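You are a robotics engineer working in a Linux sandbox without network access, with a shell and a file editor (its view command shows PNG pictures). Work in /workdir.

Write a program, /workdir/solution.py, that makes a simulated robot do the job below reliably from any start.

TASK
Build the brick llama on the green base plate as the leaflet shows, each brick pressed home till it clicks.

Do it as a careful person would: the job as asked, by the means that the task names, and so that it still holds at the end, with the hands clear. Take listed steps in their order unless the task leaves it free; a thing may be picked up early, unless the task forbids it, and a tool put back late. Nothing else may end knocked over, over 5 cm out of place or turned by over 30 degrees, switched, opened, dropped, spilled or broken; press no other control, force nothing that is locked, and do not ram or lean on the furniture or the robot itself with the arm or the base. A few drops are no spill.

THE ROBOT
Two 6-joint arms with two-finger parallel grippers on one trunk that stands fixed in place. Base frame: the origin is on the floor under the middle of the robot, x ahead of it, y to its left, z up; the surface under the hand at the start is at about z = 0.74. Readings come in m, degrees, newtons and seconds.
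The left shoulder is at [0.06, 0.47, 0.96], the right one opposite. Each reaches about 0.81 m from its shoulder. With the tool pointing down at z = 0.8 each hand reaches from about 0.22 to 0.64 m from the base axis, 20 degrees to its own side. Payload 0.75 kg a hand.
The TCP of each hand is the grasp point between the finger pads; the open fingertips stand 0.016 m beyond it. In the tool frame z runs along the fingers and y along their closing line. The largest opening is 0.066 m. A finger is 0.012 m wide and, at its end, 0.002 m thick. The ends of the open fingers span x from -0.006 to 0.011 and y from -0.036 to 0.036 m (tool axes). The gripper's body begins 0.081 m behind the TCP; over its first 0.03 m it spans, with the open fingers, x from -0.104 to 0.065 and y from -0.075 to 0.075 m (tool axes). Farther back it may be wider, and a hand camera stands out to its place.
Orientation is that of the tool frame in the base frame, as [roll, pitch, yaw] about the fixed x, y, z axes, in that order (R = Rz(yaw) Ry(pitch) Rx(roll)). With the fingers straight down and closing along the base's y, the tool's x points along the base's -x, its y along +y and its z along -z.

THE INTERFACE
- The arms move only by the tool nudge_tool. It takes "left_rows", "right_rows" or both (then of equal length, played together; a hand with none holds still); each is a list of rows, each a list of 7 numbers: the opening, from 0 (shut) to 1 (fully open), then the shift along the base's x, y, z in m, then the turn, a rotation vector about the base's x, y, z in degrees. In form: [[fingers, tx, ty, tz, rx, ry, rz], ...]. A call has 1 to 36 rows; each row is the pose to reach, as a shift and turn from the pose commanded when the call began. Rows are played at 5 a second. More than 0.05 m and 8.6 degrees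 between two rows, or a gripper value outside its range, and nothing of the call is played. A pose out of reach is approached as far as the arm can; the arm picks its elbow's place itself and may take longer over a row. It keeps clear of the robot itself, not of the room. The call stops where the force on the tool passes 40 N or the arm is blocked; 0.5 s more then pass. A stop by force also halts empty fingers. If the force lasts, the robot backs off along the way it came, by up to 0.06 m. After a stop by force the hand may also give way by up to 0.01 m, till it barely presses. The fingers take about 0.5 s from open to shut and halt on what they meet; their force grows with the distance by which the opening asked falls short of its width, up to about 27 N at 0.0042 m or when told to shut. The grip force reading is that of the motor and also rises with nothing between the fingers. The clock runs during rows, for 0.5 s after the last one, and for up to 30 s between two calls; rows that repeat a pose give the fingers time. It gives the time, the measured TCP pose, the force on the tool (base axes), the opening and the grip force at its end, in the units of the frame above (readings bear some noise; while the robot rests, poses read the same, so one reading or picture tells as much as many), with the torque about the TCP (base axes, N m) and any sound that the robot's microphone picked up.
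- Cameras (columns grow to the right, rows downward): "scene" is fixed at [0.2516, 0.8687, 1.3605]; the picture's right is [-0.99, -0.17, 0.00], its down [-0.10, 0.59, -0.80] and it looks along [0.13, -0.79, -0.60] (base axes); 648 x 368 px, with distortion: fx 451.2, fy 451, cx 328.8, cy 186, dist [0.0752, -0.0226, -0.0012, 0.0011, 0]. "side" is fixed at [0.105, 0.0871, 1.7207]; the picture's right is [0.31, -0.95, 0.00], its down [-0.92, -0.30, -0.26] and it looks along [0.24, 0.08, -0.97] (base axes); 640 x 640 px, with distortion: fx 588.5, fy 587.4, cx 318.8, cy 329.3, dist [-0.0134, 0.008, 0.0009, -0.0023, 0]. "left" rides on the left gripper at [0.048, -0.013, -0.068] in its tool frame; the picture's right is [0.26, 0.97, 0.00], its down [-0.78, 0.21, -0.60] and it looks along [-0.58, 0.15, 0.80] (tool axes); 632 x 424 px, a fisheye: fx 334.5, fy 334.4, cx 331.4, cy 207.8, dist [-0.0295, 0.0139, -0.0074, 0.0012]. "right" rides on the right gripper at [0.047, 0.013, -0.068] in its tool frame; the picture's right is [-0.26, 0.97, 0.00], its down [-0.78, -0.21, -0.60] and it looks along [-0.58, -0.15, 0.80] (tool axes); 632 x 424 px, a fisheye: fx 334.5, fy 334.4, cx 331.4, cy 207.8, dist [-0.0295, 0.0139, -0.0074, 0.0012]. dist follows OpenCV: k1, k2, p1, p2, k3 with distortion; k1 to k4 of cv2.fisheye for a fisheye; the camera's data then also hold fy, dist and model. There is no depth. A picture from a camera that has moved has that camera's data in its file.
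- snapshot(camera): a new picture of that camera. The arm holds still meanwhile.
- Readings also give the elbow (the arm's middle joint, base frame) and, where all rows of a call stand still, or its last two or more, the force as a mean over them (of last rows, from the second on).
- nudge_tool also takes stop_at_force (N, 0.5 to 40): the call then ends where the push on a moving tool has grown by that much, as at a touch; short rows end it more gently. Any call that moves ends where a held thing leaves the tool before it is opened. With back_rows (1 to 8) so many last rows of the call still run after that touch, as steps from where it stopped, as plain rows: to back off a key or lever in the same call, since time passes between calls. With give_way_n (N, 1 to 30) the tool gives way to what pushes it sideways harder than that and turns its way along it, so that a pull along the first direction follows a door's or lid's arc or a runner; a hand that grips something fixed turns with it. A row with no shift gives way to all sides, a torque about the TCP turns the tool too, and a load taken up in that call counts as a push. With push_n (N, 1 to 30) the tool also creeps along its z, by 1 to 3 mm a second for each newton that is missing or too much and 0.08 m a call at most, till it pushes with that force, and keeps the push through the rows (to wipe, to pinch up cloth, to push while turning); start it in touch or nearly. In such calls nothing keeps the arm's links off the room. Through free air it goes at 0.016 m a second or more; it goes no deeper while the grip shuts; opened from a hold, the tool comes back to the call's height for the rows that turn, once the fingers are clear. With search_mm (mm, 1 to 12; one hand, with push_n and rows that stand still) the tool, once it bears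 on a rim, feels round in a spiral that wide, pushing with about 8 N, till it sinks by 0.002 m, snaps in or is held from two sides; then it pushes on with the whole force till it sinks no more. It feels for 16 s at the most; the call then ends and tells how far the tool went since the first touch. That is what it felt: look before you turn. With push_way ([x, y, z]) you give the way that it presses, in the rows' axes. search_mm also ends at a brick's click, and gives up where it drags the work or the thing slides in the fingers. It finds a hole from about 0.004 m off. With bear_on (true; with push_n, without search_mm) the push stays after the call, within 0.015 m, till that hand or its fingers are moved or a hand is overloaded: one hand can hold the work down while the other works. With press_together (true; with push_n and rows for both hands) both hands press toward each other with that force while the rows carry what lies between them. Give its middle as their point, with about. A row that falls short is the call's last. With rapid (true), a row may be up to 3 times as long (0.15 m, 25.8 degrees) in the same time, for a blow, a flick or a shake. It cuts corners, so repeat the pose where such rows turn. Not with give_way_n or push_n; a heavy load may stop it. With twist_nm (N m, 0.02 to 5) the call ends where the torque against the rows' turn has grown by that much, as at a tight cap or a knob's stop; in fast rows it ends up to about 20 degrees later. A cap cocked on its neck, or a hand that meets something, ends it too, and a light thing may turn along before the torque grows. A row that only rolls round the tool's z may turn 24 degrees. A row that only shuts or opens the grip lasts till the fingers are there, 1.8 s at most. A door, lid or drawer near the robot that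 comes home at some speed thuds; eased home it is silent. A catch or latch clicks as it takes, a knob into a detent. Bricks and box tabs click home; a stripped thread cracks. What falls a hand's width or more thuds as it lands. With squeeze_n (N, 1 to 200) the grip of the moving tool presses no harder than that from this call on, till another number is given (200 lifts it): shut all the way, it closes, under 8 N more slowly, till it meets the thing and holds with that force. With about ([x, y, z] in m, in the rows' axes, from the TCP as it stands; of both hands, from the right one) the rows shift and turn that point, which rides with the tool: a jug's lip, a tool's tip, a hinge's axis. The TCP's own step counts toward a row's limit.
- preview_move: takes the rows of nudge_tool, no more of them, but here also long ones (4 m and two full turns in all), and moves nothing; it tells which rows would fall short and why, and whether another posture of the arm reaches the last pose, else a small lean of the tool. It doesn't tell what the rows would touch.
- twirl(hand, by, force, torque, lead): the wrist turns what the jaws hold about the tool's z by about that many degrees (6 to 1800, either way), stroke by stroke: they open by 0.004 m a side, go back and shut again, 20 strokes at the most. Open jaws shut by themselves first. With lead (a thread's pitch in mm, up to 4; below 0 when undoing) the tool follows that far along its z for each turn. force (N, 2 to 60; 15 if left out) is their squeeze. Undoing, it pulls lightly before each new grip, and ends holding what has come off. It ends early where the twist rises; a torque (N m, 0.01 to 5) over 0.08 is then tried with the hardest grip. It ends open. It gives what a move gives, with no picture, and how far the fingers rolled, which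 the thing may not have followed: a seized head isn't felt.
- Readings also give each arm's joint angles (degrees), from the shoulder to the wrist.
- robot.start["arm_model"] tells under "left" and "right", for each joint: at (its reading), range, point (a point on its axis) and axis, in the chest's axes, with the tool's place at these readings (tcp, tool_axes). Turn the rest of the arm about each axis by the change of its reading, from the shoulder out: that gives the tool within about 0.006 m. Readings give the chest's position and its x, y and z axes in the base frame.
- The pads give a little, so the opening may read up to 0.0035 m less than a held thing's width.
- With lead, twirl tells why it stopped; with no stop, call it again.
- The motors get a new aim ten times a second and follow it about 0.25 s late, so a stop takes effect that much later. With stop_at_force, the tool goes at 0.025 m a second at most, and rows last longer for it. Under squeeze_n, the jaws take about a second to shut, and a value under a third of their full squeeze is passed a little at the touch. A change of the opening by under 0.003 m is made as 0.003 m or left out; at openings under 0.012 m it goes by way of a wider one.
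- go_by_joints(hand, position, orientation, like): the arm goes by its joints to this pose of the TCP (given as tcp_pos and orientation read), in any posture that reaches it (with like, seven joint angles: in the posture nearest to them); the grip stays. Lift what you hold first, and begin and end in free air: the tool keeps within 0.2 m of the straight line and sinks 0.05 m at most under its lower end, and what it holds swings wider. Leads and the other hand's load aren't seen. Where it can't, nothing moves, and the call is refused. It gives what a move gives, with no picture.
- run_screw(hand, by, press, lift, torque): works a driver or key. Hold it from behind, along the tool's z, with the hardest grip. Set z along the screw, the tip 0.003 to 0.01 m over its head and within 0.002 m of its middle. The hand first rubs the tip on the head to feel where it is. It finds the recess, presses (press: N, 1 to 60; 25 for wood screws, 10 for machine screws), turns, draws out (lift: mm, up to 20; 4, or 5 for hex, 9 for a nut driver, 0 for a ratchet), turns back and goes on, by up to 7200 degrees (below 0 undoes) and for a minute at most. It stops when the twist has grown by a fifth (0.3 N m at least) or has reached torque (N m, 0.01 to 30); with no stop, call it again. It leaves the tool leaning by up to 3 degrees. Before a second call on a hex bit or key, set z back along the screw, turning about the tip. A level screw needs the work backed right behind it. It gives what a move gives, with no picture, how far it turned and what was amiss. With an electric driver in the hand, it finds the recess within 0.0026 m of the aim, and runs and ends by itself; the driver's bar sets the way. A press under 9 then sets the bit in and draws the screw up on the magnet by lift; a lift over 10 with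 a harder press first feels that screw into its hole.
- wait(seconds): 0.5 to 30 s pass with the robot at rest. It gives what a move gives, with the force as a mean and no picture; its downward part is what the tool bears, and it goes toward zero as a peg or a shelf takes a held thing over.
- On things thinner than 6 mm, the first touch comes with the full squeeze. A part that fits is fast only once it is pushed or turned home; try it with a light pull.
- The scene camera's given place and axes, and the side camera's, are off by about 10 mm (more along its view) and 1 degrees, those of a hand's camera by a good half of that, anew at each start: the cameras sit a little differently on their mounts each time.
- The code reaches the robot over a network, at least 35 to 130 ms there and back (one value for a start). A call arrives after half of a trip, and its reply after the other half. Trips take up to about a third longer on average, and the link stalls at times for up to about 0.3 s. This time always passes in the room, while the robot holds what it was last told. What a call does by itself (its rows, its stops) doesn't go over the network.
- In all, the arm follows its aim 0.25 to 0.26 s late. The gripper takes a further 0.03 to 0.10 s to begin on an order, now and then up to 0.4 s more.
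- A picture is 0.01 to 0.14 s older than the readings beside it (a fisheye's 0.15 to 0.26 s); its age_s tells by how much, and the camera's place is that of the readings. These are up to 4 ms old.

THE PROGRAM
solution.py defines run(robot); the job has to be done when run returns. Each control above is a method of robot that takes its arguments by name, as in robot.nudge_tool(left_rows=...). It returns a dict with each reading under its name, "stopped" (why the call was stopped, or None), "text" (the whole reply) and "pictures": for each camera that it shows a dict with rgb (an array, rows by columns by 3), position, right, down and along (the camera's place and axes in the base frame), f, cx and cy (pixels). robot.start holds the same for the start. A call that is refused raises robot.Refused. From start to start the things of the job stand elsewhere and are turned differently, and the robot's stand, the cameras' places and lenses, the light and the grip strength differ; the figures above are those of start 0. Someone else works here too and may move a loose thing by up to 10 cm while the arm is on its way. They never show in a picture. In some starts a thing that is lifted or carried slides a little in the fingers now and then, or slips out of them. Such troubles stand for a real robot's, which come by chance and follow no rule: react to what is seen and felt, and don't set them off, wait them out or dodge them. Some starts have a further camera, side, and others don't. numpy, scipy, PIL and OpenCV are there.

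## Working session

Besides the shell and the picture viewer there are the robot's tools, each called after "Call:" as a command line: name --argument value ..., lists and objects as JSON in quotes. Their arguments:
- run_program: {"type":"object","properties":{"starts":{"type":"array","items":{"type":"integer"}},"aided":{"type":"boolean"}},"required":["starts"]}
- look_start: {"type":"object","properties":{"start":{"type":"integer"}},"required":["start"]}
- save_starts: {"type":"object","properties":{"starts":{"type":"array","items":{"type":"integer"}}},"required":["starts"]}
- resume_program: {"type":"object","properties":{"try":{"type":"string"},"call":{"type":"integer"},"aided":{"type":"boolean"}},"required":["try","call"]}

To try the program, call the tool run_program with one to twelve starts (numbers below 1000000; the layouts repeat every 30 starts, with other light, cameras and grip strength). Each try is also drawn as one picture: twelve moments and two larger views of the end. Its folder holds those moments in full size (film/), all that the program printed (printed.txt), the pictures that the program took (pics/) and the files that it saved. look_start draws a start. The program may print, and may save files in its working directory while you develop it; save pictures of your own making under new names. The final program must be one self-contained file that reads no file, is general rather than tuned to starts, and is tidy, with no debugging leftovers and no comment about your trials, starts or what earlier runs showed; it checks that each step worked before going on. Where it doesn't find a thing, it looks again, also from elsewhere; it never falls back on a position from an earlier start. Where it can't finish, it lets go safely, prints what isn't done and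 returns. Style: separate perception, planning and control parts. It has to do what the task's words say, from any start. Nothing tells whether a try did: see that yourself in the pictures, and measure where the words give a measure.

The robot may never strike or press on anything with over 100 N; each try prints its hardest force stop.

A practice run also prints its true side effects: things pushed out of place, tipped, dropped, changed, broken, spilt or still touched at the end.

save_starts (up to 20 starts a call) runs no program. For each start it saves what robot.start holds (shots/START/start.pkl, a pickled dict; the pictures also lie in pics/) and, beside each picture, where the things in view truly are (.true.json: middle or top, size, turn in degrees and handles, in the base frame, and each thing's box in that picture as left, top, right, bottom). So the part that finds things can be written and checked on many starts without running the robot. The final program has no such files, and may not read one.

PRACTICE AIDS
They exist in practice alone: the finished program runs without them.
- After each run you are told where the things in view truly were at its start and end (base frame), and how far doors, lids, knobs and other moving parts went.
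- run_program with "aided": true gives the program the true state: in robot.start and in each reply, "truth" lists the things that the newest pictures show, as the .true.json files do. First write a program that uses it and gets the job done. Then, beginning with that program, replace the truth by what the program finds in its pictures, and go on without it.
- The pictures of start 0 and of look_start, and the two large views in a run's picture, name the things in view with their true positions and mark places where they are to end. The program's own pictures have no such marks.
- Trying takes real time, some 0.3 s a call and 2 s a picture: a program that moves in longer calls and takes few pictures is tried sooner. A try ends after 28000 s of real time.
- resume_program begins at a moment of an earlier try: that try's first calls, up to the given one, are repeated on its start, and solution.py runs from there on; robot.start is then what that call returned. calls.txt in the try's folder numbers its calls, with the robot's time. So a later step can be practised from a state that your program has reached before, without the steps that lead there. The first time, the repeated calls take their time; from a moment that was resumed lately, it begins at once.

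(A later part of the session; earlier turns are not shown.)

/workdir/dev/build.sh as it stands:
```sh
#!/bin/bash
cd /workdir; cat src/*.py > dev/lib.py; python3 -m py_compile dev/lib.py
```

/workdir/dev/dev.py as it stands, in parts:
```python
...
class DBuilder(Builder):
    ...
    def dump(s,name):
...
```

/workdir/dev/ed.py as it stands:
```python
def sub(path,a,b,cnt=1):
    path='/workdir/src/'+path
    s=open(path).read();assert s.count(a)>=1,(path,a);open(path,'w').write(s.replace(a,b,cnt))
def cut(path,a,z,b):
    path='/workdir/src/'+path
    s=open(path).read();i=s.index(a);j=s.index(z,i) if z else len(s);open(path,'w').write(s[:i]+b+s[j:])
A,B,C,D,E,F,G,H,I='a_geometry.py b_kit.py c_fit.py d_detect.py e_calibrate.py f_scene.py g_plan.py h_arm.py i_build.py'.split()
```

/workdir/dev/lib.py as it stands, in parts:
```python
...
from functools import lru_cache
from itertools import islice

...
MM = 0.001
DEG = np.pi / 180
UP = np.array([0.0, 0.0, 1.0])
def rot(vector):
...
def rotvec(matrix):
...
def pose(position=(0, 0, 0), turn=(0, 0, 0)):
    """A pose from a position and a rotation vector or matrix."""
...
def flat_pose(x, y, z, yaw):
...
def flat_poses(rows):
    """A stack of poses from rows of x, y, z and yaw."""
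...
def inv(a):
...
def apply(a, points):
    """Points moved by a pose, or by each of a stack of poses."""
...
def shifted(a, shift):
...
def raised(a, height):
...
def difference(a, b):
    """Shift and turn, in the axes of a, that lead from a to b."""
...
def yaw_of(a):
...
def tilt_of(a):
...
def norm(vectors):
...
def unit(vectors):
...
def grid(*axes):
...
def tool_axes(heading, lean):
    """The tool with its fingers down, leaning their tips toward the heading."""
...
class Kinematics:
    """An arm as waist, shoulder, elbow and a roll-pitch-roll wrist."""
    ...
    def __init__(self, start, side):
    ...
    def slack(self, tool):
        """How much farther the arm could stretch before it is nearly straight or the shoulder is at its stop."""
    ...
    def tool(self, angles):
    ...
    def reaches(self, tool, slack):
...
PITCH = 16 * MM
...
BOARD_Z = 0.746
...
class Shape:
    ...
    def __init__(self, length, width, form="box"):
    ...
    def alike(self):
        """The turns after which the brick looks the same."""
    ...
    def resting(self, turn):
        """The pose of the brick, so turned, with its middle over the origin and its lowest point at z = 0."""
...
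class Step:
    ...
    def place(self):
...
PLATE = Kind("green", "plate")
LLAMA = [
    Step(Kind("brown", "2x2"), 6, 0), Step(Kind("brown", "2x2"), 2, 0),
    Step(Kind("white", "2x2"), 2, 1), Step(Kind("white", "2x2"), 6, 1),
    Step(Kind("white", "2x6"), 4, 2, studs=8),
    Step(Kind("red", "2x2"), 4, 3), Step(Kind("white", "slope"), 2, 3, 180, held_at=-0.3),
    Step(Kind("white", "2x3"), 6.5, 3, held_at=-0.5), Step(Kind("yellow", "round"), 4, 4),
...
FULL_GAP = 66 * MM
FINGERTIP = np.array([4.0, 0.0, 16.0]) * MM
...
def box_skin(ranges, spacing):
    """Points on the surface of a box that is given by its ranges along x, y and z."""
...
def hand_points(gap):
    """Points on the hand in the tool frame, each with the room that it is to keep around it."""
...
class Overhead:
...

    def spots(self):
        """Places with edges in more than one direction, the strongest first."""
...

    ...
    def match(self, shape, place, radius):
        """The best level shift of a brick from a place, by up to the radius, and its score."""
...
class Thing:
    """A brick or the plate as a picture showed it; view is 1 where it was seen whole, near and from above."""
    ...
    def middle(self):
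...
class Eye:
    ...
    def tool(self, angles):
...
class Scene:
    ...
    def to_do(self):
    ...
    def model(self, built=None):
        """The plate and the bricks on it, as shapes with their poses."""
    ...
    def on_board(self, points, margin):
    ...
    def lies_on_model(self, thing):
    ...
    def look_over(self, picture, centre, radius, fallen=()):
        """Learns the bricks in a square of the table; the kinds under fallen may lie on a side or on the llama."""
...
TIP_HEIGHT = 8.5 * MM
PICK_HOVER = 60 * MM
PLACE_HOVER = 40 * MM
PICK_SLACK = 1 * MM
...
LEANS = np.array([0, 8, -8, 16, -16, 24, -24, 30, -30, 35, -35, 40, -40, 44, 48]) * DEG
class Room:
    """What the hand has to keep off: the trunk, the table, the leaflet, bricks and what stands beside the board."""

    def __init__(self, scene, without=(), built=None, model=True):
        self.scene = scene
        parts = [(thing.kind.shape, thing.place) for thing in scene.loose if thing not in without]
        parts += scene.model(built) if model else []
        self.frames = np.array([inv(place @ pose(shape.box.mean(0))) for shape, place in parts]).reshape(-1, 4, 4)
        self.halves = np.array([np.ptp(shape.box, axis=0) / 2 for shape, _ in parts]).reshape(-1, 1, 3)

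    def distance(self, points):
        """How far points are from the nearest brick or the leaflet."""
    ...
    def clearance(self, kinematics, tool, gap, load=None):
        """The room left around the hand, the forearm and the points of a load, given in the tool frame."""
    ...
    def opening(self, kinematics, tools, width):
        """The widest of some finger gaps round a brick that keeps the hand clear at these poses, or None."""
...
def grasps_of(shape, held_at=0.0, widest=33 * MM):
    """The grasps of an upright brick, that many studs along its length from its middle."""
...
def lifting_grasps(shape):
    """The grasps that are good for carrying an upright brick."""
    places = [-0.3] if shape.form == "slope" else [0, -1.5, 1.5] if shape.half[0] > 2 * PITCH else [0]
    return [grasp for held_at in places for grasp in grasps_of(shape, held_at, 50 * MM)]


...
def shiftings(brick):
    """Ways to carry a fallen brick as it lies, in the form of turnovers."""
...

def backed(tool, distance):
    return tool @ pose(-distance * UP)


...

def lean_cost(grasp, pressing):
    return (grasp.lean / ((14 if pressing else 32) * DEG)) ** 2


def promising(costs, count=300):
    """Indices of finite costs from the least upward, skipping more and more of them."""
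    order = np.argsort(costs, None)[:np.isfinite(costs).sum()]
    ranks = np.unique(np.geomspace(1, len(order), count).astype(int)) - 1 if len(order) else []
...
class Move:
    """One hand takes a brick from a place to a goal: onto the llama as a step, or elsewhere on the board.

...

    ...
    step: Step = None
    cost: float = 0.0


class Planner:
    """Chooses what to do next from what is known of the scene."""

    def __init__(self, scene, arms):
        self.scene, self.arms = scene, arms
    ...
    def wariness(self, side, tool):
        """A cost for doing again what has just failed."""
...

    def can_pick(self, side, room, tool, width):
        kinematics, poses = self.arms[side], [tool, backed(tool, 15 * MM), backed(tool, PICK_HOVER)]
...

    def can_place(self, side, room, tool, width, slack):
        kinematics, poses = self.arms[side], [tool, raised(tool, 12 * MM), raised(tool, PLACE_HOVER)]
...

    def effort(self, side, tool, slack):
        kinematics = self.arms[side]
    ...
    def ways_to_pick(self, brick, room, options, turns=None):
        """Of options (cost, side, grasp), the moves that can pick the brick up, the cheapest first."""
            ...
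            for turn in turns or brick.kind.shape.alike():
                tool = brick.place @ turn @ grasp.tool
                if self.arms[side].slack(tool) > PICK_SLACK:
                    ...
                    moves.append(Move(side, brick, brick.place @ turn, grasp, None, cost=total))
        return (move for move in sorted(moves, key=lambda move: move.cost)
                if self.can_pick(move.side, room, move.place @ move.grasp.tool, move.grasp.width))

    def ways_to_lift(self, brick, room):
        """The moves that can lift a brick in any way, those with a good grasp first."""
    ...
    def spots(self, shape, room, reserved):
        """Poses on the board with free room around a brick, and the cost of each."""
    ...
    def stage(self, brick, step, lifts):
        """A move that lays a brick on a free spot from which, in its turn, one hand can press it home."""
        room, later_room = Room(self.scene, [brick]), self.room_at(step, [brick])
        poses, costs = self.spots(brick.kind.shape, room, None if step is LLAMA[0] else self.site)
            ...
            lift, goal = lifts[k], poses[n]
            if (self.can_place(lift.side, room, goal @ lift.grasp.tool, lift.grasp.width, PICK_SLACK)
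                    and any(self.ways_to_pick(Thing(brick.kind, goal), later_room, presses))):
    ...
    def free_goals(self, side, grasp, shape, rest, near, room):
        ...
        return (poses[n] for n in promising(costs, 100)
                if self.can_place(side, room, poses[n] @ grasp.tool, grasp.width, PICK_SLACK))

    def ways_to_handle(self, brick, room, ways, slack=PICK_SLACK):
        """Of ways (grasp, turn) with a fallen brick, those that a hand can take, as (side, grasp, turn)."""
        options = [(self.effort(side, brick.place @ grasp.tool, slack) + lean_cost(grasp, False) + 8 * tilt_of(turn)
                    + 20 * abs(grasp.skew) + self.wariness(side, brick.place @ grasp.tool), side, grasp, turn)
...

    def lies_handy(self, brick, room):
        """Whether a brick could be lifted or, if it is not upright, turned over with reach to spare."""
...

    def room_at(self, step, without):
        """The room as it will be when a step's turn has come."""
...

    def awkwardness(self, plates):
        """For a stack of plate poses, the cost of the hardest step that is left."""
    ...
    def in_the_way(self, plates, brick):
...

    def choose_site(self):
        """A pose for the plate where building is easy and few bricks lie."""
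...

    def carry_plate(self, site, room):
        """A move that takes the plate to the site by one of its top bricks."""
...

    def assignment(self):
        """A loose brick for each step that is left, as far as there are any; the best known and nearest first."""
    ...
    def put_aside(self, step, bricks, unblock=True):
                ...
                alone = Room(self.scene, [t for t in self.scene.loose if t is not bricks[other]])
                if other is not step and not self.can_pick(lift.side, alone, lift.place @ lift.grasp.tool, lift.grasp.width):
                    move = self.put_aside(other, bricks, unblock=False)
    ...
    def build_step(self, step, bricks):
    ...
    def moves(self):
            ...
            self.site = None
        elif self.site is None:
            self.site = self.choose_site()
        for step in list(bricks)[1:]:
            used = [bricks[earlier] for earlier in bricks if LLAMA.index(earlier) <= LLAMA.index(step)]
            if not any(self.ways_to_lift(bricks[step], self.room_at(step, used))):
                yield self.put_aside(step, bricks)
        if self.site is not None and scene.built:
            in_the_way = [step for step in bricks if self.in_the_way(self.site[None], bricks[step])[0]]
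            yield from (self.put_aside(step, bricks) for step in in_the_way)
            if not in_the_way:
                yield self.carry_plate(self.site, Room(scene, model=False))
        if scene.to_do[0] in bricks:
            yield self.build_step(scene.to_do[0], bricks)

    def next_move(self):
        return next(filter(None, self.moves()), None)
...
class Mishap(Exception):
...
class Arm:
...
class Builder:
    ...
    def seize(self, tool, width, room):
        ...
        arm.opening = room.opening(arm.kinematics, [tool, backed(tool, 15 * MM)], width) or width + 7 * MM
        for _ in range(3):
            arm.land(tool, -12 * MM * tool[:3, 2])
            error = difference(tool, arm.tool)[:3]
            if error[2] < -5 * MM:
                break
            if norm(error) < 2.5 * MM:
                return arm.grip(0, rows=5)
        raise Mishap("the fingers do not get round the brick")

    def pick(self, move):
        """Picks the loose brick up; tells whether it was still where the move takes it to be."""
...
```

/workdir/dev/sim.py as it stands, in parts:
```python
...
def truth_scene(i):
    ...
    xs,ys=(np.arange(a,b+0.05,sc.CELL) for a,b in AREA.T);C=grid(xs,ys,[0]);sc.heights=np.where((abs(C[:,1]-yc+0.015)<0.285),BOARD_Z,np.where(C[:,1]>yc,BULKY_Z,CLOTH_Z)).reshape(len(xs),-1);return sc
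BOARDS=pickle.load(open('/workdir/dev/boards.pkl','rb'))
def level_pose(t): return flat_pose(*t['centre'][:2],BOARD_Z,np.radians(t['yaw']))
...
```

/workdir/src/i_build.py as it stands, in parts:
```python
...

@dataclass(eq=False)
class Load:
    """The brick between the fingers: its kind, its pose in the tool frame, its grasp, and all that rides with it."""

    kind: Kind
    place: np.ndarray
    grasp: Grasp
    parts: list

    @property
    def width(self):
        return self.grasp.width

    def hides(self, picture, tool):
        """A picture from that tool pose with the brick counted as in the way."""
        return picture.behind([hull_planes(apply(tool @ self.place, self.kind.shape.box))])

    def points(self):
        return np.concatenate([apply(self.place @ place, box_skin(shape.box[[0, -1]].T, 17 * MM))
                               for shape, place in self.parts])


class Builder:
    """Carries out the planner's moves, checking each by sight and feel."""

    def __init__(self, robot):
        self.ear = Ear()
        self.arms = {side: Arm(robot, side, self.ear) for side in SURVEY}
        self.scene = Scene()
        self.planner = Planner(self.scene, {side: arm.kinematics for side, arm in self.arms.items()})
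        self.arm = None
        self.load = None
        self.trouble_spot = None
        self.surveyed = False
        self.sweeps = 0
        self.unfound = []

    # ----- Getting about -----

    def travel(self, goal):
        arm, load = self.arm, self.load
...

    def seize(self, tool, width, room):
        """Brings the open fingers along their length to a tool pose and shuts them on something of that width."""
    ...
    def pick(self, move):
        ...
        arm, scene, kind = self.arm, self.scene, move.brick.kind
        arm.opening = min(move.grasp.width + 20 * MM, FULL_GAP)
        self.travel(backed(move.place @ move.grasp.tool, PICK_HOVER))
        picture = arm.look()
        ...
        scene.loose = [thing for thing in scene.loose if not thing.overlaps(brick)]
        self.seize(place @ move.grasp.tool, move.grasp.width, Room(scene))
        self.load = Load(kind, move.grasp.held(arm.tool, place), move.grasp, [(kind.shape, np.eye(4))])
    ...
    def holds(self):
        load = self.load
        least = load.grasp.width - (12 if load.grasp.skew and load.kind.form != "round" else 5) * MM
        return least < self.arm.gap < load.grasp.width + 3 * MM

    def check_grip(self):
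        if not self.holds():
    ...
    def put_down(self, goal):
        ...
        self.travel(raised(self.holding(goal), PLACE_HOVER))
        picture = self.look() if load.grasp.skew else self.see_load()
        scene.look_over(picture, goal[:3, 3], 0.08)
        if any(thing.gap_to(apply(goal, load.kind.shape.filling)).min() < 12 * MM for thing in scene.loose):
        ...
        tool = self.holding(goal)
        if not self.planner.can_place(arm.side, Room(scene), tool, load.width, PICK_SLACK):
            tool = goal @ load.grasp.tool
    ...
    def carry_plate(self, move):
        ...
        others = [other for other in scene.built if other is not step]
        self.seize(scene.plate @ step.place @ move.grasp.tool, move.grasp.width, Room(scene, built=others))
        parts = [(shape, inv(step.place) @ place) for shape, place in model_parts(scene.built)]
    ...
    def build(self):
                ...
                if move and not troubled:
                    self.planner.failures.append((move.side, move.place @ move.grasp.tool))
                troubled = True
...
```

```bash
cd /workdir && cat > /tmp/e1.py <<'EOF'
import sys; sys.path.insert(0,'/workdir/dev')
from ed import *
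sub(G,'''    def __init__(self, scene, without=(), built=None, model=True):
        self.scene = scene
        parts = [(thing.kind.shape, thing.place) for thing in scene.loose if thing not in without]
        parts += scene.model(built) if model else []
        self.frames = np.array([inv(place @ pose(shape.box.mean(0))) for shape, place in parts]).reshape(-1, 4, 4)
        self.halves = np.array([np.ptp(shape.box, axis=0) / 2 for shape, _ in parts]).reshape(-1, 1, 3)
''','''    def __init__(self, scene, without=(), built=None, model=True, spare=0.0):
        self.scene = scene
        parts = [(thing.kind.shape, thing.place, 0) for thing in scene.loose if thing not in without]
        parts += [(shape, place, spare) for shape, place in scene.model(built) if model]
        self.frames = np.array([inv(place @ pose(shape.box.mean(0))) for shape, place, _ in parts]).reshape(-1, 4, 4)
        self.halves = np.array([np.ptp(shape.box, axis=0) / 2 + more for shape, _, more in parts]).reshape(-1, 1, 3)
''')
sub(G,'''    places = [-0.3] if shape.form == "slope" else [0, -1.5, 1.5] if shape.half[0] > 2 * PITCH else [0]
    return [grasp for held_at in places for grasp in grasps_of(shape, held_at, 50 * MM)]
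''','''    off_middle = round(shape.half[0] / PITCH - 1, 1)
    places = [-0.3] if shape.form == "slope" else sorted({0, -min(off_middle, 1.5), min(off_middle, 1.5)})
    return [grasp for held_at in places for grasp in grasps_of(shape, held_at, 50 * MM)]
''')
cut(G,'    def ways_to_lift(self','    def spots(','''    def ways_to_lift(self, brick, room, sorts=(lifting_grasps, fetching_grasps)):
        """The moves that can lift an upright brick with the first of these sorts of grasp that allows any."""
        shape = brick.kind.shape
        for grasps in sorts:
            options = [(lean_cost(grasp, False) + grasp.width / 0.05 + norm(apply(grasp.tool, FINGERTIP)[:2]) / 0.02,
                        side, grasp) for grasp in grasps(shape) for side in self.arms]
            moves = self.ways_to_pick(brick, room, options, shape.alike()[:1])
            for first in moves:
                return chain([first], moves)
        return []

''')
sub(A,"from itertools import islice","from itertools import chain, islice")
sub(G,"self.room_at(step, [brick])","self.room_at(step, [brick], 12 * MM)")
cut(G,'    def room_at(self','    def awkwardness(','''    def room_at(self, step, without, spare):
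        """The room as it will be when a step's turn has come, with so much to spare round the llama."""
        later = copy.copy(self.scene)
        later.built = LLAMA[:LLAMA.index(step)]
        later.plate = self.site if self.site is not None and later.built else later.plate
        return Room(later, without, spare=spare)

''')
cut(G,'    def choose_site(self','    def carry_plate(','''    def sites(self):
        """Poses to which the plate could be carried, first those where building is easy and few bricks lie."""
        yaws = np.arange(24) * np.pi / 12
        plates = flat_poses(grid(np.arange(0.28, 0.52, 0.015), np.arange(-0.2, 0.4, 0.015), [BOARD_Z], yaws))
        plates = plates[self.scene.on_board(apply(plates, PLATE.shape.box), 10 * MM).all(1)]
        centre = np.mean([brick.middle for brick in self.scene.loose], 0)
        costs = 3 * self.awkwardness(plates) + sum(self.in_the_way(plates, brick) for brick in self.scene.loose)
        costs += norm(plates[:, :3, 3] - centre) / 0.15
        room = Room(self.scene, self.scene.loose, model=False)
        return (plates[n] for n in promising(costs) if self.carry_plate(plates[n], room))

    def make_way(self, brick):
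        """A move that carries the llama away from a brick from which it keeps the hands."""
        scene = self.scene
        if not scene.built or self.can_take(brick, Room(scene, [brick])) or scene.lies_on_model(brick):
            return None
        for site in islice(self.sites(), 150):
            later = copy.copy(scene)
            later.plate = site
            if (not any(self.in_the_way(site[None], other)[0] for other in scene.loose)
                    and self.can_take(brick, Room(later, [brick], spare=12 * MM))):
                move = self.carry_plate(site, Room(scene, model=False))
                if move:
                    return move
        return None

''')
sub(G,'''    def lies_handy(self''','''    def can_take(self, brick, room):
        return any(self.ways_to_lift(brick, room) if brick.upright else self.ways_to_handle(brick, room, shiftings(brick)))

    def lies_handy(self''')
sub(G,"self.site = self.choose_site()","self.site = next(self.sites(), None)")
sub(G,'''            if not any(self.ways_to_lift(bricks[step], self.room_at(step, used))):
''','''            if not any(self.ways_to_lift(bricks[step], self.room_at(step, used, 6 * MM), [lifting_grasps])):
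''')
sub(G,'''            yield self.build_step(scene.to_do[0], bricks)
''','''            yield self.build_step(scene.to_do[0], bricks)
            yield self.make_way(bricks[scene.to_do[0]])
''')
cut(I,'''        for _ in range(3):
            arm.land(tool, -12''','    def pick(','''        for _ in range(3):
            arm.land(tool, -12 * MM * tool[:3, 2])
            error = difference(tool, arm.tool)[:3]
            if error[2] < -5 * MM or norm(error) < 2.5 * MM:
                break
        if norm(error) > 5 * MM:
            raise Mishap("the fingers do not get round the brick")
        arm.grip(0, rows=5)

''')
EOF
python3 /tmp/e1.py && dev/build.sh && cat > dev/sim2.py <<'EOF'
from sim import *
def simulate(i,seed,moved=1):
    rng=np.random.default_rng(seed*100+i)
    sc=truth_scene(i);K={s:Kinematics(start(i),s) for s in('left','right')};pl=Planner(sc,K);out='';t0=time.time();n=0
    off=rng.normal(0,3*MM,3)*[1,1,0];sc.leaflet_x+=rng.normal(0,4*MM)-0.008
    true={t:shifted(t.place,off) for t in sc.loose};plate=shifted(sc.plate,off);when=rng.integers(0,16,moved);idle=0
    def jit(p,s=1.5): return shifted(p,rng.normal(0,s*MM,3)*[1,1,0])@pose(turn=(0,0,rng.normal(0,0.01)))
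    while sc.to_do and n<50:
        for t in sc.loose: t.place=jit(true[t])
        sc.plate=jit(plate);m=pl.next_move();plate=sc.plate if not sc.built else plate;n+=1
        if m is None:
            idle+=1;out+=' ?'
            if idle>3: out+=' STUCK %s %s'%(sc.to_do[0].kind,[(t.middle[:2]*1e3).round().tolist() for t in sc.loose if t.kind==sc.to_do[0].kind]);pickle.dump(pl,open('/tmp/stuck_%d_%d.pkl'%(i,seed),'wb'));break
            continue
        if n in when and m.brick is not None:
            t=m.brick;room=Room(sc,[t])
            for k in range(200):
                a=rng.uniform(0,6.28);p=shifted(true[t],rng.uniform(0.04,0.1)*np.array([np.cos(a),np.sin(a),0]))@pose(turn=(0,0,rng.normal(0,0.5)))
                pts=apply(p,box_skin(t.kind.shape.box[[0,-1]].T,5*MM))
                if room.distance(pts).min()>8*MM and sc.on_board(pts,0).all() and pts[:,0].max()<sc.leaflet_x-0.06: true[t]=p;out+=' MOVED';break
            continue
        tag=m.side[0]+('%d'%round(m.grasp.lean/DEG) if m.grasp.lean else '')+('s%d'%round(m.grasp.skew/DEG) if m.grasp.skew else '')
        if m.brick is None: plate=m.goal@inv(m.step.place);out+=' [P%d]'%len(sc.built)
        elif m.step: sc.loose.remove(m.brick);sc.built.append(m.step);out+=' '+m.side[0].upper()
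        else: true[m.brick]=jit(m.goal,2);out+=' (%s)'%tag
    print(i,seed,n,'%.0fs'%(time.time()-t0),out,'' if not sc.to_do else 'FAIL',flush=True);return sc,pl
if __name__=='__main__':
    for i in range(int(sys.argv[2]),30,int(sys.argv[3])): simulate(i,int(sys.argv[1]))
EOF
cd dev; cat > t56.py <<'EOF'
from t54 import *
b=load('039_start72',283);t0=time.time();m=b.planner.next_move();print(m and (m.side,m.brick,m.step.kind,m.grasp.lean/DEG,m.goal[:3,3],b.scene.plate[:3,3]),time.time()-t0)
b=load('039_start72',32);t0=time.time();m=b.planner.next_move();print(m and (m.side,m.brick.kind,m.grasp.lean/DEG,m.grasp.skew/DEG,m.goal[:3,3]),time.time()-t0)
EOF
python3 t56.py; (timeout 550 python3 sim2.py 1 0 2 > /tmp/o1 & timeout 550 python3 sim2.py 1 1 2 > /tmp/o2; wait; cat /tmp/o1 /tmp/o2 | sort -n)
```

```text
('left', None, Kind(colour='yellow', form='round'), np.float64(0.0), array([0.43, 0.16, 0.83]), array([0.49, 0.11, 0.75])) 1.0343222618103027
('left', Kind(colour='beige', form='2x3'), np.float64(24.0), 0.0, array([0.41, 0.2 , 0.75])) 0.5389950275421143
0 1 18 4s  L L L L L L L (r24) MOVED L L L (r8) L (r40) L L L 
1 1 21 11s  L (l) (l) [P1] (l30) L L L MOVED L L L (r) L (r16) L L L L L L 
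2 1 21 8s  MOVED (l-8) (l) (l) (l8) R [P1] L R L L L L (r) L L L L L L L 
3 1 18 3s  L R R L L L L MOVED L L L (l-40) L (r) L L (l35) L 
4 1 22 6s  (r-8) L [P1] R (l) R L L L MOVED L (r8) L (r) L L (r35) L (r) L L L 
5 1 17 3s  (l24) (l44) L L L L MOVED L L L L L L L L L L 
6 1 23 12s  MOVED (l) (l) (r) L [P1] (l) (r30) L L L L L L (r8) L L L (r) L L L L 
7 1 20 4s  (l-35) (r16) L (r30) L L L MOVED L L L (r-16) L (r-16) L L L L L L 
8 1 19 4s  (l16) (l35s-20) (l30s20) L (r) L L L L L L L MOVED L L L L L L 
9 1 20 4s  (l) L [P1] (l48) L L L L L L L (r35) L L (r8) L (r24) L L L 
10 1 19 4s  L (r) L L (r24) L L L L (r) L (r16) L L (r48) L L L L 
11 1 21 5s  (r35s-30) (l16) L [P1] L L L L L L (r) L MOVED L L (r) L (r16) L L L 
12 1 17 3s  (l24) L L L L L MOVED L L (r16) L L L L L L L 
13 1 16 3s  L L R R L L L (r) L R L MOVED R L L L 
14 1 18 3s  (l30) R R R L L L (l) R R L L L MOVED L L (r35) L 
15 1 17 3s  L L L L L L (l) L (r24) L L L L L L (r48) L 
16 1 17 4s  L [P1] MOVED R R R (l8) L L R R L L R R L L 
17 1 23 7s  (l) L [P1] (r) L (l) L L L MOVED L L (r30) L (r16) L L (r16) L (r) L L L 
18 1 20 6s  L [P1] (l-35) R L L L L L (r24) MOVED L L L (r) L (r30) L L L 
19 1 17 4s  (l8) L L MOVED L L L L L (l40) L L L L L L L 
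20 1 22 6s  (l8) (l) R (l) (l) MOVED (l) [P1] L L L L L L (l35) L L L L L L L 
21 1 22 5s  (l) L L R L MOVED L L L (r) L (r24) L (l40) L (r8) L (r) L L (r30) L 
22 1 17 3s  L MOVED L L L L L L (l35) L L L L (r) L L L 
23 1 22 8s  R [P1] (r) R MOVED R R (l24) R (l) R R R R R (l8) R R (l) R (l) R 
24 1 19 3s  (r44s20) (l35) L (r16) L L L L (l35) L L MOVED L L L L L L L 
25 1 17 4s  R [P1] (r30) L L R L MOVED L L R L L L R L L 
26 1 20 4s  MOVED L R L (r) L L L L (l16) L L (r35) L (r16) L (r8) L L L 
27 1 23 6s  (l44) (l44s-20) (r30) L (r-40) L L (r-16) L L MOVED L L L (r) L (l35) L (r24) L L L L 
28 1 17 3s  (r35s-45) L L L L L MOVED L L (r24) L L L L L L L 
29 1 21 5s  (l-35s20) L (r16) L MOVED (l-8) L L L L L (r-8) L L L (r40) L (r) L L L 
```

```bash
cd /workdir/dev; ( (for s in 2 3 4; do timeout 280 python3 sim2.py $s 0 1; done > /tmp/o1) & (for s in 5 6 7; do timeout 280 python3 sim2.py $s 0 1; done > /tmp/o2); wait ) & sleep 560; cat /tmp/o1 /tmp/o2 | wc -l; cat /tmp/o1 /tmp/o2 | awk '$3>25 || /FAIL|\?|P[2-9]|P1[0-9]/'
```

```text
180
24 4 19 5s  (r48s20) (l30) L (r16) L L L L MOVED [P5] L L L L L L L L L 
27 4 26 74s  (r44s-20) (l44) L (l35) L L (r-16) L L L L L (r) MOVED (r) L (l35) L (r30) L L L ? ? ? ? STUCK white slope [[600.0, 110.0]] FAIL
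16 5 29 33s  (l8) (l) (l) (l) L (l16) (l8) (l) [P1] (l) L MOVED (l) L L (l8) L L L (r) L L L (r8) L (r16) L L L 
20 6 50 19s  MOVED R (l) (l8) (l16) (l16) (l) (l) (l) (l) (l) (l) (l) (l) (l) (l) (l) (l) (l) (l) (l) (l) (l) (l) (l) (l) (l) (l) (l) (l) (l) (l) (l) (l) (l) (l) (l) (l) (l) (l) (l) (l) (l) (l) (l) (l) (l) (l) (l) (l) FAIL
17 7 23 41s  L [P1] (r16) L L L L L MOVED L (r30) L (r16) L L (r16) L (r) L L [P13] (l-24s-10) L 
20 7 50 18s  (l) R (l) (l8) (l) (l) (l) MOVED (l8) (l) (l) (l) (l) (l) (l) (l) (l) (l) (l) (l) (l) (l) (l) (l) (l) (l8) (l) (l) (l) (l) (l) (l) (l) (l) (l) (l) (l) (l) (l) (l) (l) (l) (l) (l) (l) (l) (l) (l) (l) (l) FAIL
```

```bash
cd /workdir/dev; cat > t57.py <<'EOF'
from sim2 import *
pl=pickle.load(open('/tmp/stuck_27_4.pkl','rb'));sc=pl.scene;sc.built=LLAMA[:len(sc.built)]
t=sc.loose[0];print(t.middle,yaw_of(t.place)/DEG,sc.plate[:3,3],sc.leaflet_x,pl.can_take(t,Room(sc,[t])),pl.can_take(t,Room(sc,[t],model=False)),pl.can_take(t,Room(sc,[t],model=False,spare=0.012)))
print([(m.side,round(m.grasp.lean/DEG),round(m.grasp.skew/DEG)) for m in islice(pl.ways_to_lift(t,Room(sc,[t],model=False)),8)])
import lib
keep=Planner.next_move
def nm(s):
    m=keep(s)
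    if m and m.brick: print('  ',m.brick.kind,(m.place[:2,3]*1e3).round(),(m.goal[:2,3]*1e3).round(),'site',None if s.site is None else ((s.site[:2,3]*1e3).round(),round(yaw_of(s.site)/DEG)),'awk %.1f'%s.awkwardness(s.scene.plate[None])[0],(s.scene.plate[:2,3]*1e3).round())
    nm.n+=1
    if nm.n>12: raise SystemExit
    return m
nm.n=0;Planner.next_move=nm
simulate(20,6)
EOF
python3 t57.py
```

```text
[0.6  0.11 0.76] -136.29503209969386 [0.47 0.1  0.75] 0.6960264502732503 False False False
[]
   white slope [407. 116.] [470. 240.] site (array([400., 130.]), -75) awk inf [570. -79.]
   brown 2x2 [ 448. -135.] [575. -93.] site (array([400., 130.]), -75) awk inf [569. -79.]
   white 2x2 [342. 224.] [350. 270.] site (array([400., 130.]), -75) awk inf [569. -81.]
   brown 2x2 [499.  95.] [470. 240.] site (array([400., 130.]), -75) awk inf [571. -79.]
   white slope [331. 144.] [515.  75.] site (array([400., 130.]), -75) awk inf [568. -79.]
   white slope [517.  75.] [545.  90.] site (array([400., 130.]), -75) awk inf [567. -77.]
   brown 2x2 [471. 240.] [470. 240.] site (array([400., 130.]), -75) awk inf [568. -79.]
   brown 2x2 [469. 238.] [470. 240.] site (array([400., 130.]), -75) awk inf [567. -80.]
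   white 2x2 [394.  13.] [365.   0.] site (array([400., 130.]), -75) awk inf [569. -80.]
   brown 2x2 [476. 239.] [470. 240.] site (array([400., 130.]), -75) awk inf [569. -77.]
   brown 2x2 [468. 239.] [470. 240.] site (array([400., 130.]), -75) awk inf [568. -77.]
   brown 2x2 [471. 243.] [470. 240.] site (array([400., 130.]), -75) awk inf [568. -79.]
   brown 2x2 [469. 240.] [470. 240.] site (array([400., 130.]), -75) awk inf [571. -76.]
```

```bash
cd /workdir/dev; cat > t57.py <<'EOF'
from sim2 import *
keep=Planner.next_move
def nm(s):
    m=keep(s);nm.n+=1
    if nm.n>12:
        sc=s.scene;br=s.assignment();print([str(b.kind) for b in br.values() if s.in_the_way(s.site[None],b)[0]])
        print(s.carry_plate(s.site,Room(sc,model=False)),s.carry_plate(s.site,Room(sc,sc.loose,model=False)))
        step=LLAMA[0];place=sc.plate@step.place;around=Room(sc,built=[]);room=Room(sc,model=False)
        for side in s.arms:
            for g in grasps_of(step.kind.shape):
                a=s.can_pick(side,around,place@g.tool,g.width);b=s.can_place(side,room,s.site@step.place@g.tool,g.width,PICK_SLACK)
                if a: print(side,round(g.lean/DEG),round(yaw_of(g.tool)/DEG),a,b,'slack %.0f'%(1e3*s.arms[side].slack(s.site@step.place@g.tool)),'clr %.0f'%(1e3*room.clearance(s.arms[side],s.site@step.place@g.tool,0.04)))
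        raise SystemExit
    return m
nm.n=0;Planner.next_move=nm
simulate(20,6)
EOF
python3 t57.py; cat > t58.py <<'EOF'
from sim import *
sc=truth_scene(0);K={s:Kinematics(start(0),s) for s in('left','right')};pl=Planner(sc,K);sc.loose=[];sc.plate=None;sc.heights[:]=BOARD_Z;sc.leaflet_x=0.9;room=Room(sc)
print('layout bricks, farthest per y band:')
P=np.array([t['centre'][:2] for i in range(30) for t in things(i) if tkind(t) and tkind(t)!=PLATE])
for y in (-.15,-.1,-.05,0,.05,.1,.15,.2): print(y,np.sort(P[abs(P[:,1]-y)<0.025][:,0])[-4:].round(3),end='; ')
print()
for kind in [k for k in KINDS if k.colour in('white','yellow') or k.form=='1x2']:
    o=[]
    for y in (0,0.05,0.1,0.15):
        xs=[]
        for yaw in np.arange(0,360/kind.shape.turns,15):
            lo,hi=0.45,0.75
            for _ in range(7):
                x=(lo+hi)/2
                if pl.can_take(Thing(kind,flat_pose(x,y,BOARD_Z,yaw*DEG)),room): lo=x
                else: hi=x
            xs.append(lo)
        o.append('y%.2f %.0f-%.0f'%(y,min(xs)*1e3,max(xs)*1e3))
    print(kind,o,flush=True)
EOF
python3 t58.py
```

```text
[]
None Move(side='right', brick=None, place=array([[ 0.38,  0.93,  0.  ,  0.58],
       [-0.93,  0.38,  0.  , -0.09],
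       [ 0.  ,  0.  ,  1.  ,  0.75],
       [ 0.  ,  0.  ,  0.  ,  1.  ]]), grasp=Grasp(tool=array([[-0.  , -1.  ,  0.  , -0.  ],
       [-0.67,  0.  ,  0.74, -0.01],
       [-0.74,  0.  , -0.67,  0.03],
       [ 0.  ,  0.  ,  0.  ,  1.  ]]), width=np.float64(0.03146), lean=np.float64(0.8377580409572782), skew=0.0), goal=array([[ 0.26,  0.97,  0.  ,  0.4 ],
       [-0.97,  0.26,  0.  ,  0.11],
       [ 0.  ,  0.  ,  1.  ,  0.75],
       [ 0.  ,  0.  ,  0.  ,  1.  ]]), step=Step(kind=Kind(colour='brown', form='2x2'), middle=6, layer=0, degrees=0, held_at=0, studs=4, slant=0), cost=0.0)
right 16 -90 True False slack -44 clr 15
right 24 -90 True False slack -27 clr 14
right 30 -90 True False slack -16 clr 14
right 35 -90 True False slack -9 clr 14
right 40 -90 True False slack -3 clr 6
right 44 -90 True False slack 0 clr -1
right 48 -90 True False slack 2 clr -7
right -16 90 True False slack -39 clr 15
right -24 90 True False slack -23 clr 15
right -30 90 True False slack -13 clr 15
right -35 90 True False slack -6 clr 15
right -40 90 True False slack -1 clr 15
layout bricks, farthest per y band:
-0.15 [0.59 0.6  0.61 0.63]; -0.1 [0.57 0.57 0.58 0.59]; -0.05 [0.59 0.59 0.61 0.63]; 0 [0.58 0.58 0.62 0.63]; 0.05 [0.59 0.59 0.62 0.62]; 0.1 [0.59 0.6  0.62 0.64]; 0.15 [0.6  0.61 0.61 0.64]; 0.2 [0.6  0.61 0.65 0.65]; 
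white 2x2 ['y0.00 605-621', 'y0.05 645-659', 'y0.10 673-691', 'y0.15 703-717']
white 2x6 ['y0.00 609-663', 'y0.05 607-698', 'y0.10 567-729', 'y0.15 584-748']
white slope ['y0.00 591-626', 'y0.05 565-663', 'y0.10 567-696', 'y0.15 588-722']
white 2x3 ['y0.00 605-633', 'y0.05 645-668', 'y0.10 673-701', 'y0.15 703-727']
yellow round ['y0.00 619-619', 'y0.05 656-656', 'y0.10 689-689', 'y0.15 715-715']
brown 1x2 ['y0.00 602-621', 'y0.05 645-659', 'y0.10 670-691', 'y0.15 701-717']
```

```bash
cd /workdir/dev; cat > t59.py <<'EOF'
from t54 import *
import re
for d in sorted(glob.glob('/workdir/runs/03[2-9]_start*')):
    if not os.path.exists(d+'/notes.txt'): continue
    rows=[l for l in open(d+'/notes.txt') if re.match(r'c\d+ ',l)]
    sk=[l for l in rows if 'skew 0' not in l and 'skew -0' not in l]
    if not sk: continue
    L=pickle.load(open(d+'/log.pkl','rb'));M=[e for e in L if e['kind']=='move']
    for l in sk:
        xy=np.array(re.findall(r'\[(.*?)\]',l)[0].split(),float)/1e3
        g=[round(e['gap']*1e3,1) for e in M if norm(e['tool'][:2,3]-xy)<0.05 and e['tool'][2,3]<0.79]
        print(d[-11:],l.strip()[14:100],g[:7])
EOF
python3 t59.py
```

```text
033_start38  left pink 2x2 stage lean 24 skew 20 [603. 216.] -> [485. 345.] head -10 [55.1, 30.6]
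033_start38  left white 2x2 stage lean 44 skew -10 [584.  31.] -> [455.  75.] head 20 [55.4, 30.9]
033_start41  right yellow round stage lean 35 skew -30 [610. -51.] -> [365.   0.] head 120 [51.3, 51.3, 30.4]
033_start46  right pink 2x2 stage lean 44 skew 20 [461.  38.] -> [305. -30.] head 110 [47.5, 30.7]
034_start39  left brown 1x2 stage lean -30 skew 20 [327. 117.] -> [350. 210.] head 50 [30.3, 14.8]
034_start54  right white 2x3 stage lean 48 skew 20 [629.  -0.] -> [350.  15.] head 110 [47.5, 30.6]
034_start57 left white slope stage lean -35 skew -20 [596. 127.] -> [350. 165.] head 100 [60.6, 30.7]
034_start57 right brown 2x2 stage lean 44 skew -20 [627. -28.] -> [440.  15.] head 100 [61.1, 30.7]
039_start72  left beige 2x3 stage lean -40 skew 20 [588. 113.] -> [530. 270.] head 140 [47.5, 47.5, 47.5, 53.5]
039_start77 5 right brown 1x2 stage lean 44 skew 20 [459.  87.] -> [335. -15.] head 110 [37.4, 14.3]
```

```bash
cd /workdir && grep -n "grasp\.tool\|\.skew\|grasp\.width\|\.width" src/*.py | cut -c1-170 | grep -v "^src/b_kit" | wc -l; cat > /tmp/e1.py <<'EOF'
import sys; sys.path.insert(0,'/workdir/dev')
from ed import *
cut(G,'@dataclass(eq=False)\nclass Grasp:','def backed(','''@dataclass(eq=False)
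class Grasp:
    """The tool's pose in a brick's frame while it holds the brick, and that at which its fingers close.

    The two differ in a grasp askew, where the pads turn the brick; the fingers then have to span more than its width.
    """

    tool: np.ndarray
    approach: np.ndarray
    width: float
    span: float
    lean: float

    def held(self, tool, place):
        """The pose in the tool frame of a brick that lay at a place, once the pads have centred it between them."""
        miss = difference(tool, place @ self.approach) * [1, 0, 1, 0, 1, 0]
        return pose(miss[:3], miss[3:]) @ inv(self.tool)


def grasp_at(point, heading, lean, width, skew=0.0, frame=np.eye(4)):
    """A grasp with the lower corner of the fingertips at the height of the point, and the pads centred over it."""
    tools = []
    for axes in (tool_axes(heading, lean), tool_axes(heading + skew, lean)):
        tip = point + 4.5 * MM * (abs(np.sin(lean)) * UP + axes[:, 2] * [1, 1, 0])
        tools.append(inv(frame) @ pose(tip - axes @ FINGERTIP, axes))
    return Grasp(*tools, width, width / np.cos(skew) + 16 * MM * abs(np.tan(skew)), lean)


@lru_cache
def grasps_of(shape, held_at=0.0, widest=33 * MM):
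    """The grasps of an upright brick, that many studs along its length from its middle."""
    point = np.array([held_at * PITCH, 0, TIP_HEIGHT])
    quarters = (0, 2) if held_at else range(4)
    ways = [(quarter * np.pi / 2, 2 * shape.half[1 - quarter % 2]) for quarter in quarters]
    return [grasp_at(point, heading, lean, width) for heading, width in ways for lean in LEANS if width < widest]


@lru_cache
def lifting_grasps(shape):
    """The grasps that are good for carrying an upright brick."""
    off_middle = min(round(shape.half[0] / PITCH - 1, 1), 1.5)
    places = [-0.3] if shape.form == "slope" else sorted({0, -off_middle, off_middle})
    return [grasp for held_at in places for grasp in grasps_of(shape, held_at, WIDEST_GRASP)]


@lru_cache
def fetching_grasps(shape):
    """Grasps askew or near an end, which only serve to fetch an upright brick from the limit of the reach."""
    leans = [*LEANS[abs(LEANS) > 20 * DEG], 52 * DEG]
    if shape.form == "round":
        return [grasp_at(TIP_HEIGHT * UP, heading, lean, 2 * shape.half[0])
                for heading, lean in grid(np.arange(24) * 15 * DEG, leans)]
    grasps = []
    for quarter, skew, lean in grid(range(4), np.array([0, 15, -15, 30, -30, 42, -42]) * DEG, leans):
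        along, across = np.roll(shape.half, int(quarter))
        spare = max(along - 9 * MM - 17 * MM * abs(np.tan(skew)), 0)
        point = rot((0, 0, quarter * np.pi / 2))[:, 0] * -spare * np.sign(lean) + TIP_HEIGHT * UP
        if shape.form == "slope":
            point = np.array([0, 0, 2.5]) * MM if quarter % 2 else np.array([-4.8, 0, 5]) * MM
        grasp = grasp_at(point, quarter * np.pi / 2, lean, 2 * across, skew)
        if abs(np.tan(skew)) < 0.75 * along / across and grasp.span < FULL_GAP - 7 * MM:
            grasps.append(grasp)
    return grasps


def fallen_grasps(brick, skews=(0,)):
    """The grasps of a fallen brick across its upright faces."""
    shape, axes, tilt = brick.kind.shape, brick.place[:3, :3], tilt_of(brick.place)
    lines = [axes[:, 0], axes[:, 1]] if tilt > 160 * DEG else [unit(np.cross(axes[:, 2], UP))]
    if tilt < 105 * DEG:
        lines.append(axes[:, 2])
    point = brick.middle - 5 * MM * (UP + axes[:, 0] * (shape.form == "slope"))
    point[2] = max(point[2], BOARD_Z + 3 * MM)
    for line in lines:
        width = np.ptp(shape.solid @ axes.T @ line)
        for sign, lean, skew in grid([1, -1], LEANS, skews) if width < WIDEST_GRASP else ():
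            yield grasp_at(point, np.arctan2(sign * line[1], sign * line[0]) - np.pi / 2, lean, width, skew, brick.place)


def turnovers(brick):
    """Ways to roll a fallen brick toward upright between the fingers, as (grasp, its turn when it is let go)."""
    for grasp in fallen_grasps(brick):
        closing_line = (brick.place @ grasp.tool)[:3, 1]
        hand, margins = hand_points(round(grasp.width + 7 * MM, 3))
        for roll in np.array([66, 78] if abs(grasp.lean) > 20 * DEG else []) * DEG:
            turn = rot(closing_line * roll * np.sign(grasp.lean)) @ brick.place[:3, :3]
            heights = apply(brick.kind.shape.resting(turn) @ grasp.tool, hand)[:, 2] - margins
            if tilt_of(turn) < tilt_of(brick.place) - 60 * DEG and heights.min() > 2 * MM:
                yield grasp, turn


def shiftings(brick):
    """Ways to carry a fallen brick as it lies, in the form of turnovers."""
    return ((grasp, brick.place[:3, :3]) for grasp in fallen_grasps(brick, np.array([0, 15, -15, 28, -28]) * DEG))


''')
sub(G,"PICK_HOVER = 60 * MM","WIDEST_GRASP = 50 * MM\nPICK_HOVER = 60 * MM")
sub(G,'''def lean_cost(grasp, pressing):
    return (grasp.lean / ((14 if pressing else 32) * DEG)) ** 2
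''','''def lean_cost(grasp, pressing):
    return (grasp.lean / ((14 if pressing else 32) * DEG)) ** 2


def lifting_cost(grasp):
    return lean_cost(grasp, False) + grasp.width / 0.05 + (grasp.span - grasp.width) / 0.01
''')
sub(G,'''    cost: float = 0.0

''','''    cost: float = 0.0

    @property
    def approach(self):
        return self.place @ self.grasp.approach

''')
cut(G,"    def can_pick(self","    def can_place(",'''    def can_pick(self, side, room, place, grasp):
        kinematics, tool = self.arms[side], place @ grasp.approach
        poses = [tool, backed(tool, 15 * MM), backed(tool, PICK_HOVER)]
        return (all(kinematics.reaches(p, PICK_SLACK) for p in (*poses, raised(tool, PLACE_HOVER)))
                and room.opening(kinematics, poses, grasp.span) is not None)

''')
cut(G,"    def can_place(self","    def effort(",'''    def can_place(self, side, room, tool, width, slack=PICK_SLACK):
        kinematics, poses = self.arms[side], [tool, raised(tool, 12 * MM), raised(tool, PLACE_HOVER)]
        return all(kinematics.reaches(p, slack) for p in poses) and room.opening(kinematics, poses, width) is not None

''')
sub(G,"tool = brick.place @ turn @ grasp.tool","tool = brick.place @ turn @ grasp.approach")
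sub(G,'''        return (move for move in sorted(moves, key=lambda move: move.cost)
                if self.can_pick(move.side, room, move.place @ move.grasp.tool, move.grasp.width))
''','''        moves.sort(key=lambda move: move.cost)
        return (move for move in moves if self.can_pick(move.side, room, move.place, move.grasp))
''')
sub(G,'''            options = [(lean_cost(grasp, False) + grasp.width / 0.05 + norm(apply(grasp.tool, FINGERTIP)[:2]) / 0.02,
                        side, grasp) for grasp in grasps(shape) for side in self.arms]
''','''            options = [(lifting_cost(grasp) + norm(apply(grasp.tool, FINGERTIP)[:2]) / 0.02, side, grasp)
                       for grasp in grasps(shape) for side in self.arms]
''')
sub(G,"lift.grasp.width, PICK_SLACK)","lift.grasp.width)")
sub(G,"grasp.width, PICK_SLACK))","grasp.width))")
cut(G,"        options = [(self.effort(side, brick.place @ grasp.tool, slack)","    def can_take(",'''        options = [(self.effort(side, brick.place @ grasp.approach, slack) + lifting_cost(grasp) + 8 * tilt_of(turn)
                    + self.wariness(side, brick.place @ grasp.approach), side, grasp, turn)
                   for grasp, turn in ways for side in self.arms]
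        return ((side, grasp, turn) for cost, side, grasp, turn in sorted(options, key=lambda option: option[0])
                if cost < np.inf and self.can_pick(side, room, brick.place, grasp))

''')
cut(G,"        room = Room(self.scene, self.scene.loose, model=False)\n        return (plates","    def assignment(",'''        for site in (plates[n] for n in promising(costs)):
            if self.carry_plate(site) and all(self.can_take(b, Room(self.scene, [b])) for b in self.blockers(site)):
                yield site

    def blockers(self, site):
        return [brick for brick in self.scene.loose if self.in_the_way(site[None], brick)[0]]

    def make_way(self, brick):
        """A move that carries the llama away from a brick from which it keeps the hands."""
        scene = self.scene
        if not scene.built or self.can_take(brick, Room(scene, [brick])) or scene.lies_on_model(brick):
            return None
        later = copy.copy(scene)
        for later.plate in islice(self.sites(), 150):
            if not self.blockers(later.plate) and self.can_take(brick, Room(later, [brick], spare=12 * MM)):
                return self.carry_plate(later.plate)
        return None

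    def carry_plate(self, site):
        """A move that takes the plate by one of its top bricks to the site, once that is clear."""
        built, room = self.scene.built or LLAMA[:1], Room(self.scene, self.blockers(site), model=False)
        tops = [s for s in built if not any(o.layer > s.layer and abs(o.middle - s.middle) < 2 for o in built)]
        for step in sorted(tops, key=lambda s: abs(s.middle - 5)):
            around = Room(self.scene, built=[other for other in built if other is not step])
            place = self.scene.plate @ step.place
            options = [(lean_cost(grasp, False) + self.effort(side, place @ grasp.tool, PICK_SLACK), side, grasp)
                       for side in self.arms for grasp in grasps_of(step.kind.shape, step.held_at)]
            for cost, side, grasp in sorted(options, key=lambda option: option[0]):
                if (cost < np.inf and self.can_place(side, room, site @ step.place @ grasp.tool, grasp.width)
                        and self.can_pick(side, around, place, grasp)):
                    return Move(side, None, place, grasp, site @ step.place, step)
        return None

''')
sub(G,"self.can_pick(lift.side, alone, lift.place @ lift.grasp.tool, lift.grasp.width)","self.can_pick(lift.side, alone, lift.place, lift.grasp)")
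sub(G,"        elif self.site is None:\n","        elif self.site is None or not self.carry_plate(self.site):\n")
sub(G,'''            in_the_way = [step for step in bricks if self.in_the_way(self.site[None], bricks[step])[0]]
            yield from (self.put_aside(step, bricks) for step in in_the_way)
            if not in_the_way:
                yield self.carry_plate(self.site, Room(scene, model=False))
''','''            blockers = self.blockers(self.site)
            in_the_way = [step for step in bricks if bricks[step] in blockers]
            yield from (self.put_aside(step, bricks) for step in in_the_way)
            if not in_the_way:
                yield self.carry_plate(self.site)
''')
cut(I,"    def seize(self","        for _ in range(3):\n            arm.land",'''    def seize(self, place, grasp, room):
        """Brings the open fingers along their length round a brick at that place, and shuts them."""
        arm, tool = self.arm, place @ grasp.approach
        arm.opening = room.opening(arm.kinematics, [tool, backed(tool, 15 * MM)], grasp.span) or grasp.span + 7 * MM
''')
sub(I,"min(move.grasp.width + 20 * MM, FULL_GAP)","min(move.grasp.span + 20 * MM, FULL_GAP)",2)
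sub(I,"backed(move.place @ move.grasp.tool, PICK_HOVER)","backed(move.approach, PICK_HOVER)",2)
sub(I,"self.seize(place @ move.grasp.tool, move.grasp.width, Room(scene))","self.seize(place, move.grasp, Room(scene))")
sub(I,"self.seize(scene.plate @ step.place @ move.grasp.tool, move.grasp.width, Room(scene, built=others))","self.seize(scene.plate @ step.place, move.grasp, Room(scene, built=others))")
cut(I,"        load = self.load\n        least =","    def check_grip(",'''        return self.load.width - 5 * MM < self.arm.gap < self.load.grasp.span + 3 * MM

''')
sub(I,'''        picture = self.look() if load.grasp.skew else self.see_load()
        scene.look_over(picture, goal[:3, 3], 0.08)''','''        scene.look_over(self.see_load(), goal[:3, 3], 0.08)''')
sub(I,"tool, load.width, PICK_SLACK):","tool, load.width):")
sub(I,"(move.side, move.place @ move.grasp.tool)","(move.side, move.approach)")
EOF
python3 /tmp/e1.py && dev/build.sh && cat >> dev/dev.py <<'EOF'
EOF
cat >> dev/t6.py <<'EOF'
Grasp.skew=property(lambda g: float(rotvec(g.approach[:3,:3]@g.tool[:3,:3].T) @ np.ones(3)) if g.span>g.width else 0.0)
EOF
cd dev; python3 t58.py | tail -6; grep -n "in_the_way\|grasp.tool" ../src/i_build.py
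```

```text
39
white 2x2 ['y0.00 621-630', 'y0.05 656-668', 'y0.10 687-698', 'y0.15 715-724']
white 2x6 ['y0.00 640-673', 'y0.05 619-703', 'y0.10 621-734', 'y0.15 645-748']
white slope ['y0.00 609-623', 'y0.05 647-663', 'y0.10 677-696', 'y0.15 708-722']
white 2x3 ['y0.00 623-642', 'y0.05 656-677', 'y0.10 689-705', 'y0.15 715-734']
yellow round ['y0.00 621-621', 'y0.05 659-659', 'y0.10 689-689', 'y0.15 717-717']
brown 1x2 ['y0.00 621-630', 'y0.05 656-668', 'y0.10 687-698', 'y0.15 715-724']
242:            tool = goal @ load.grasp.tool
```

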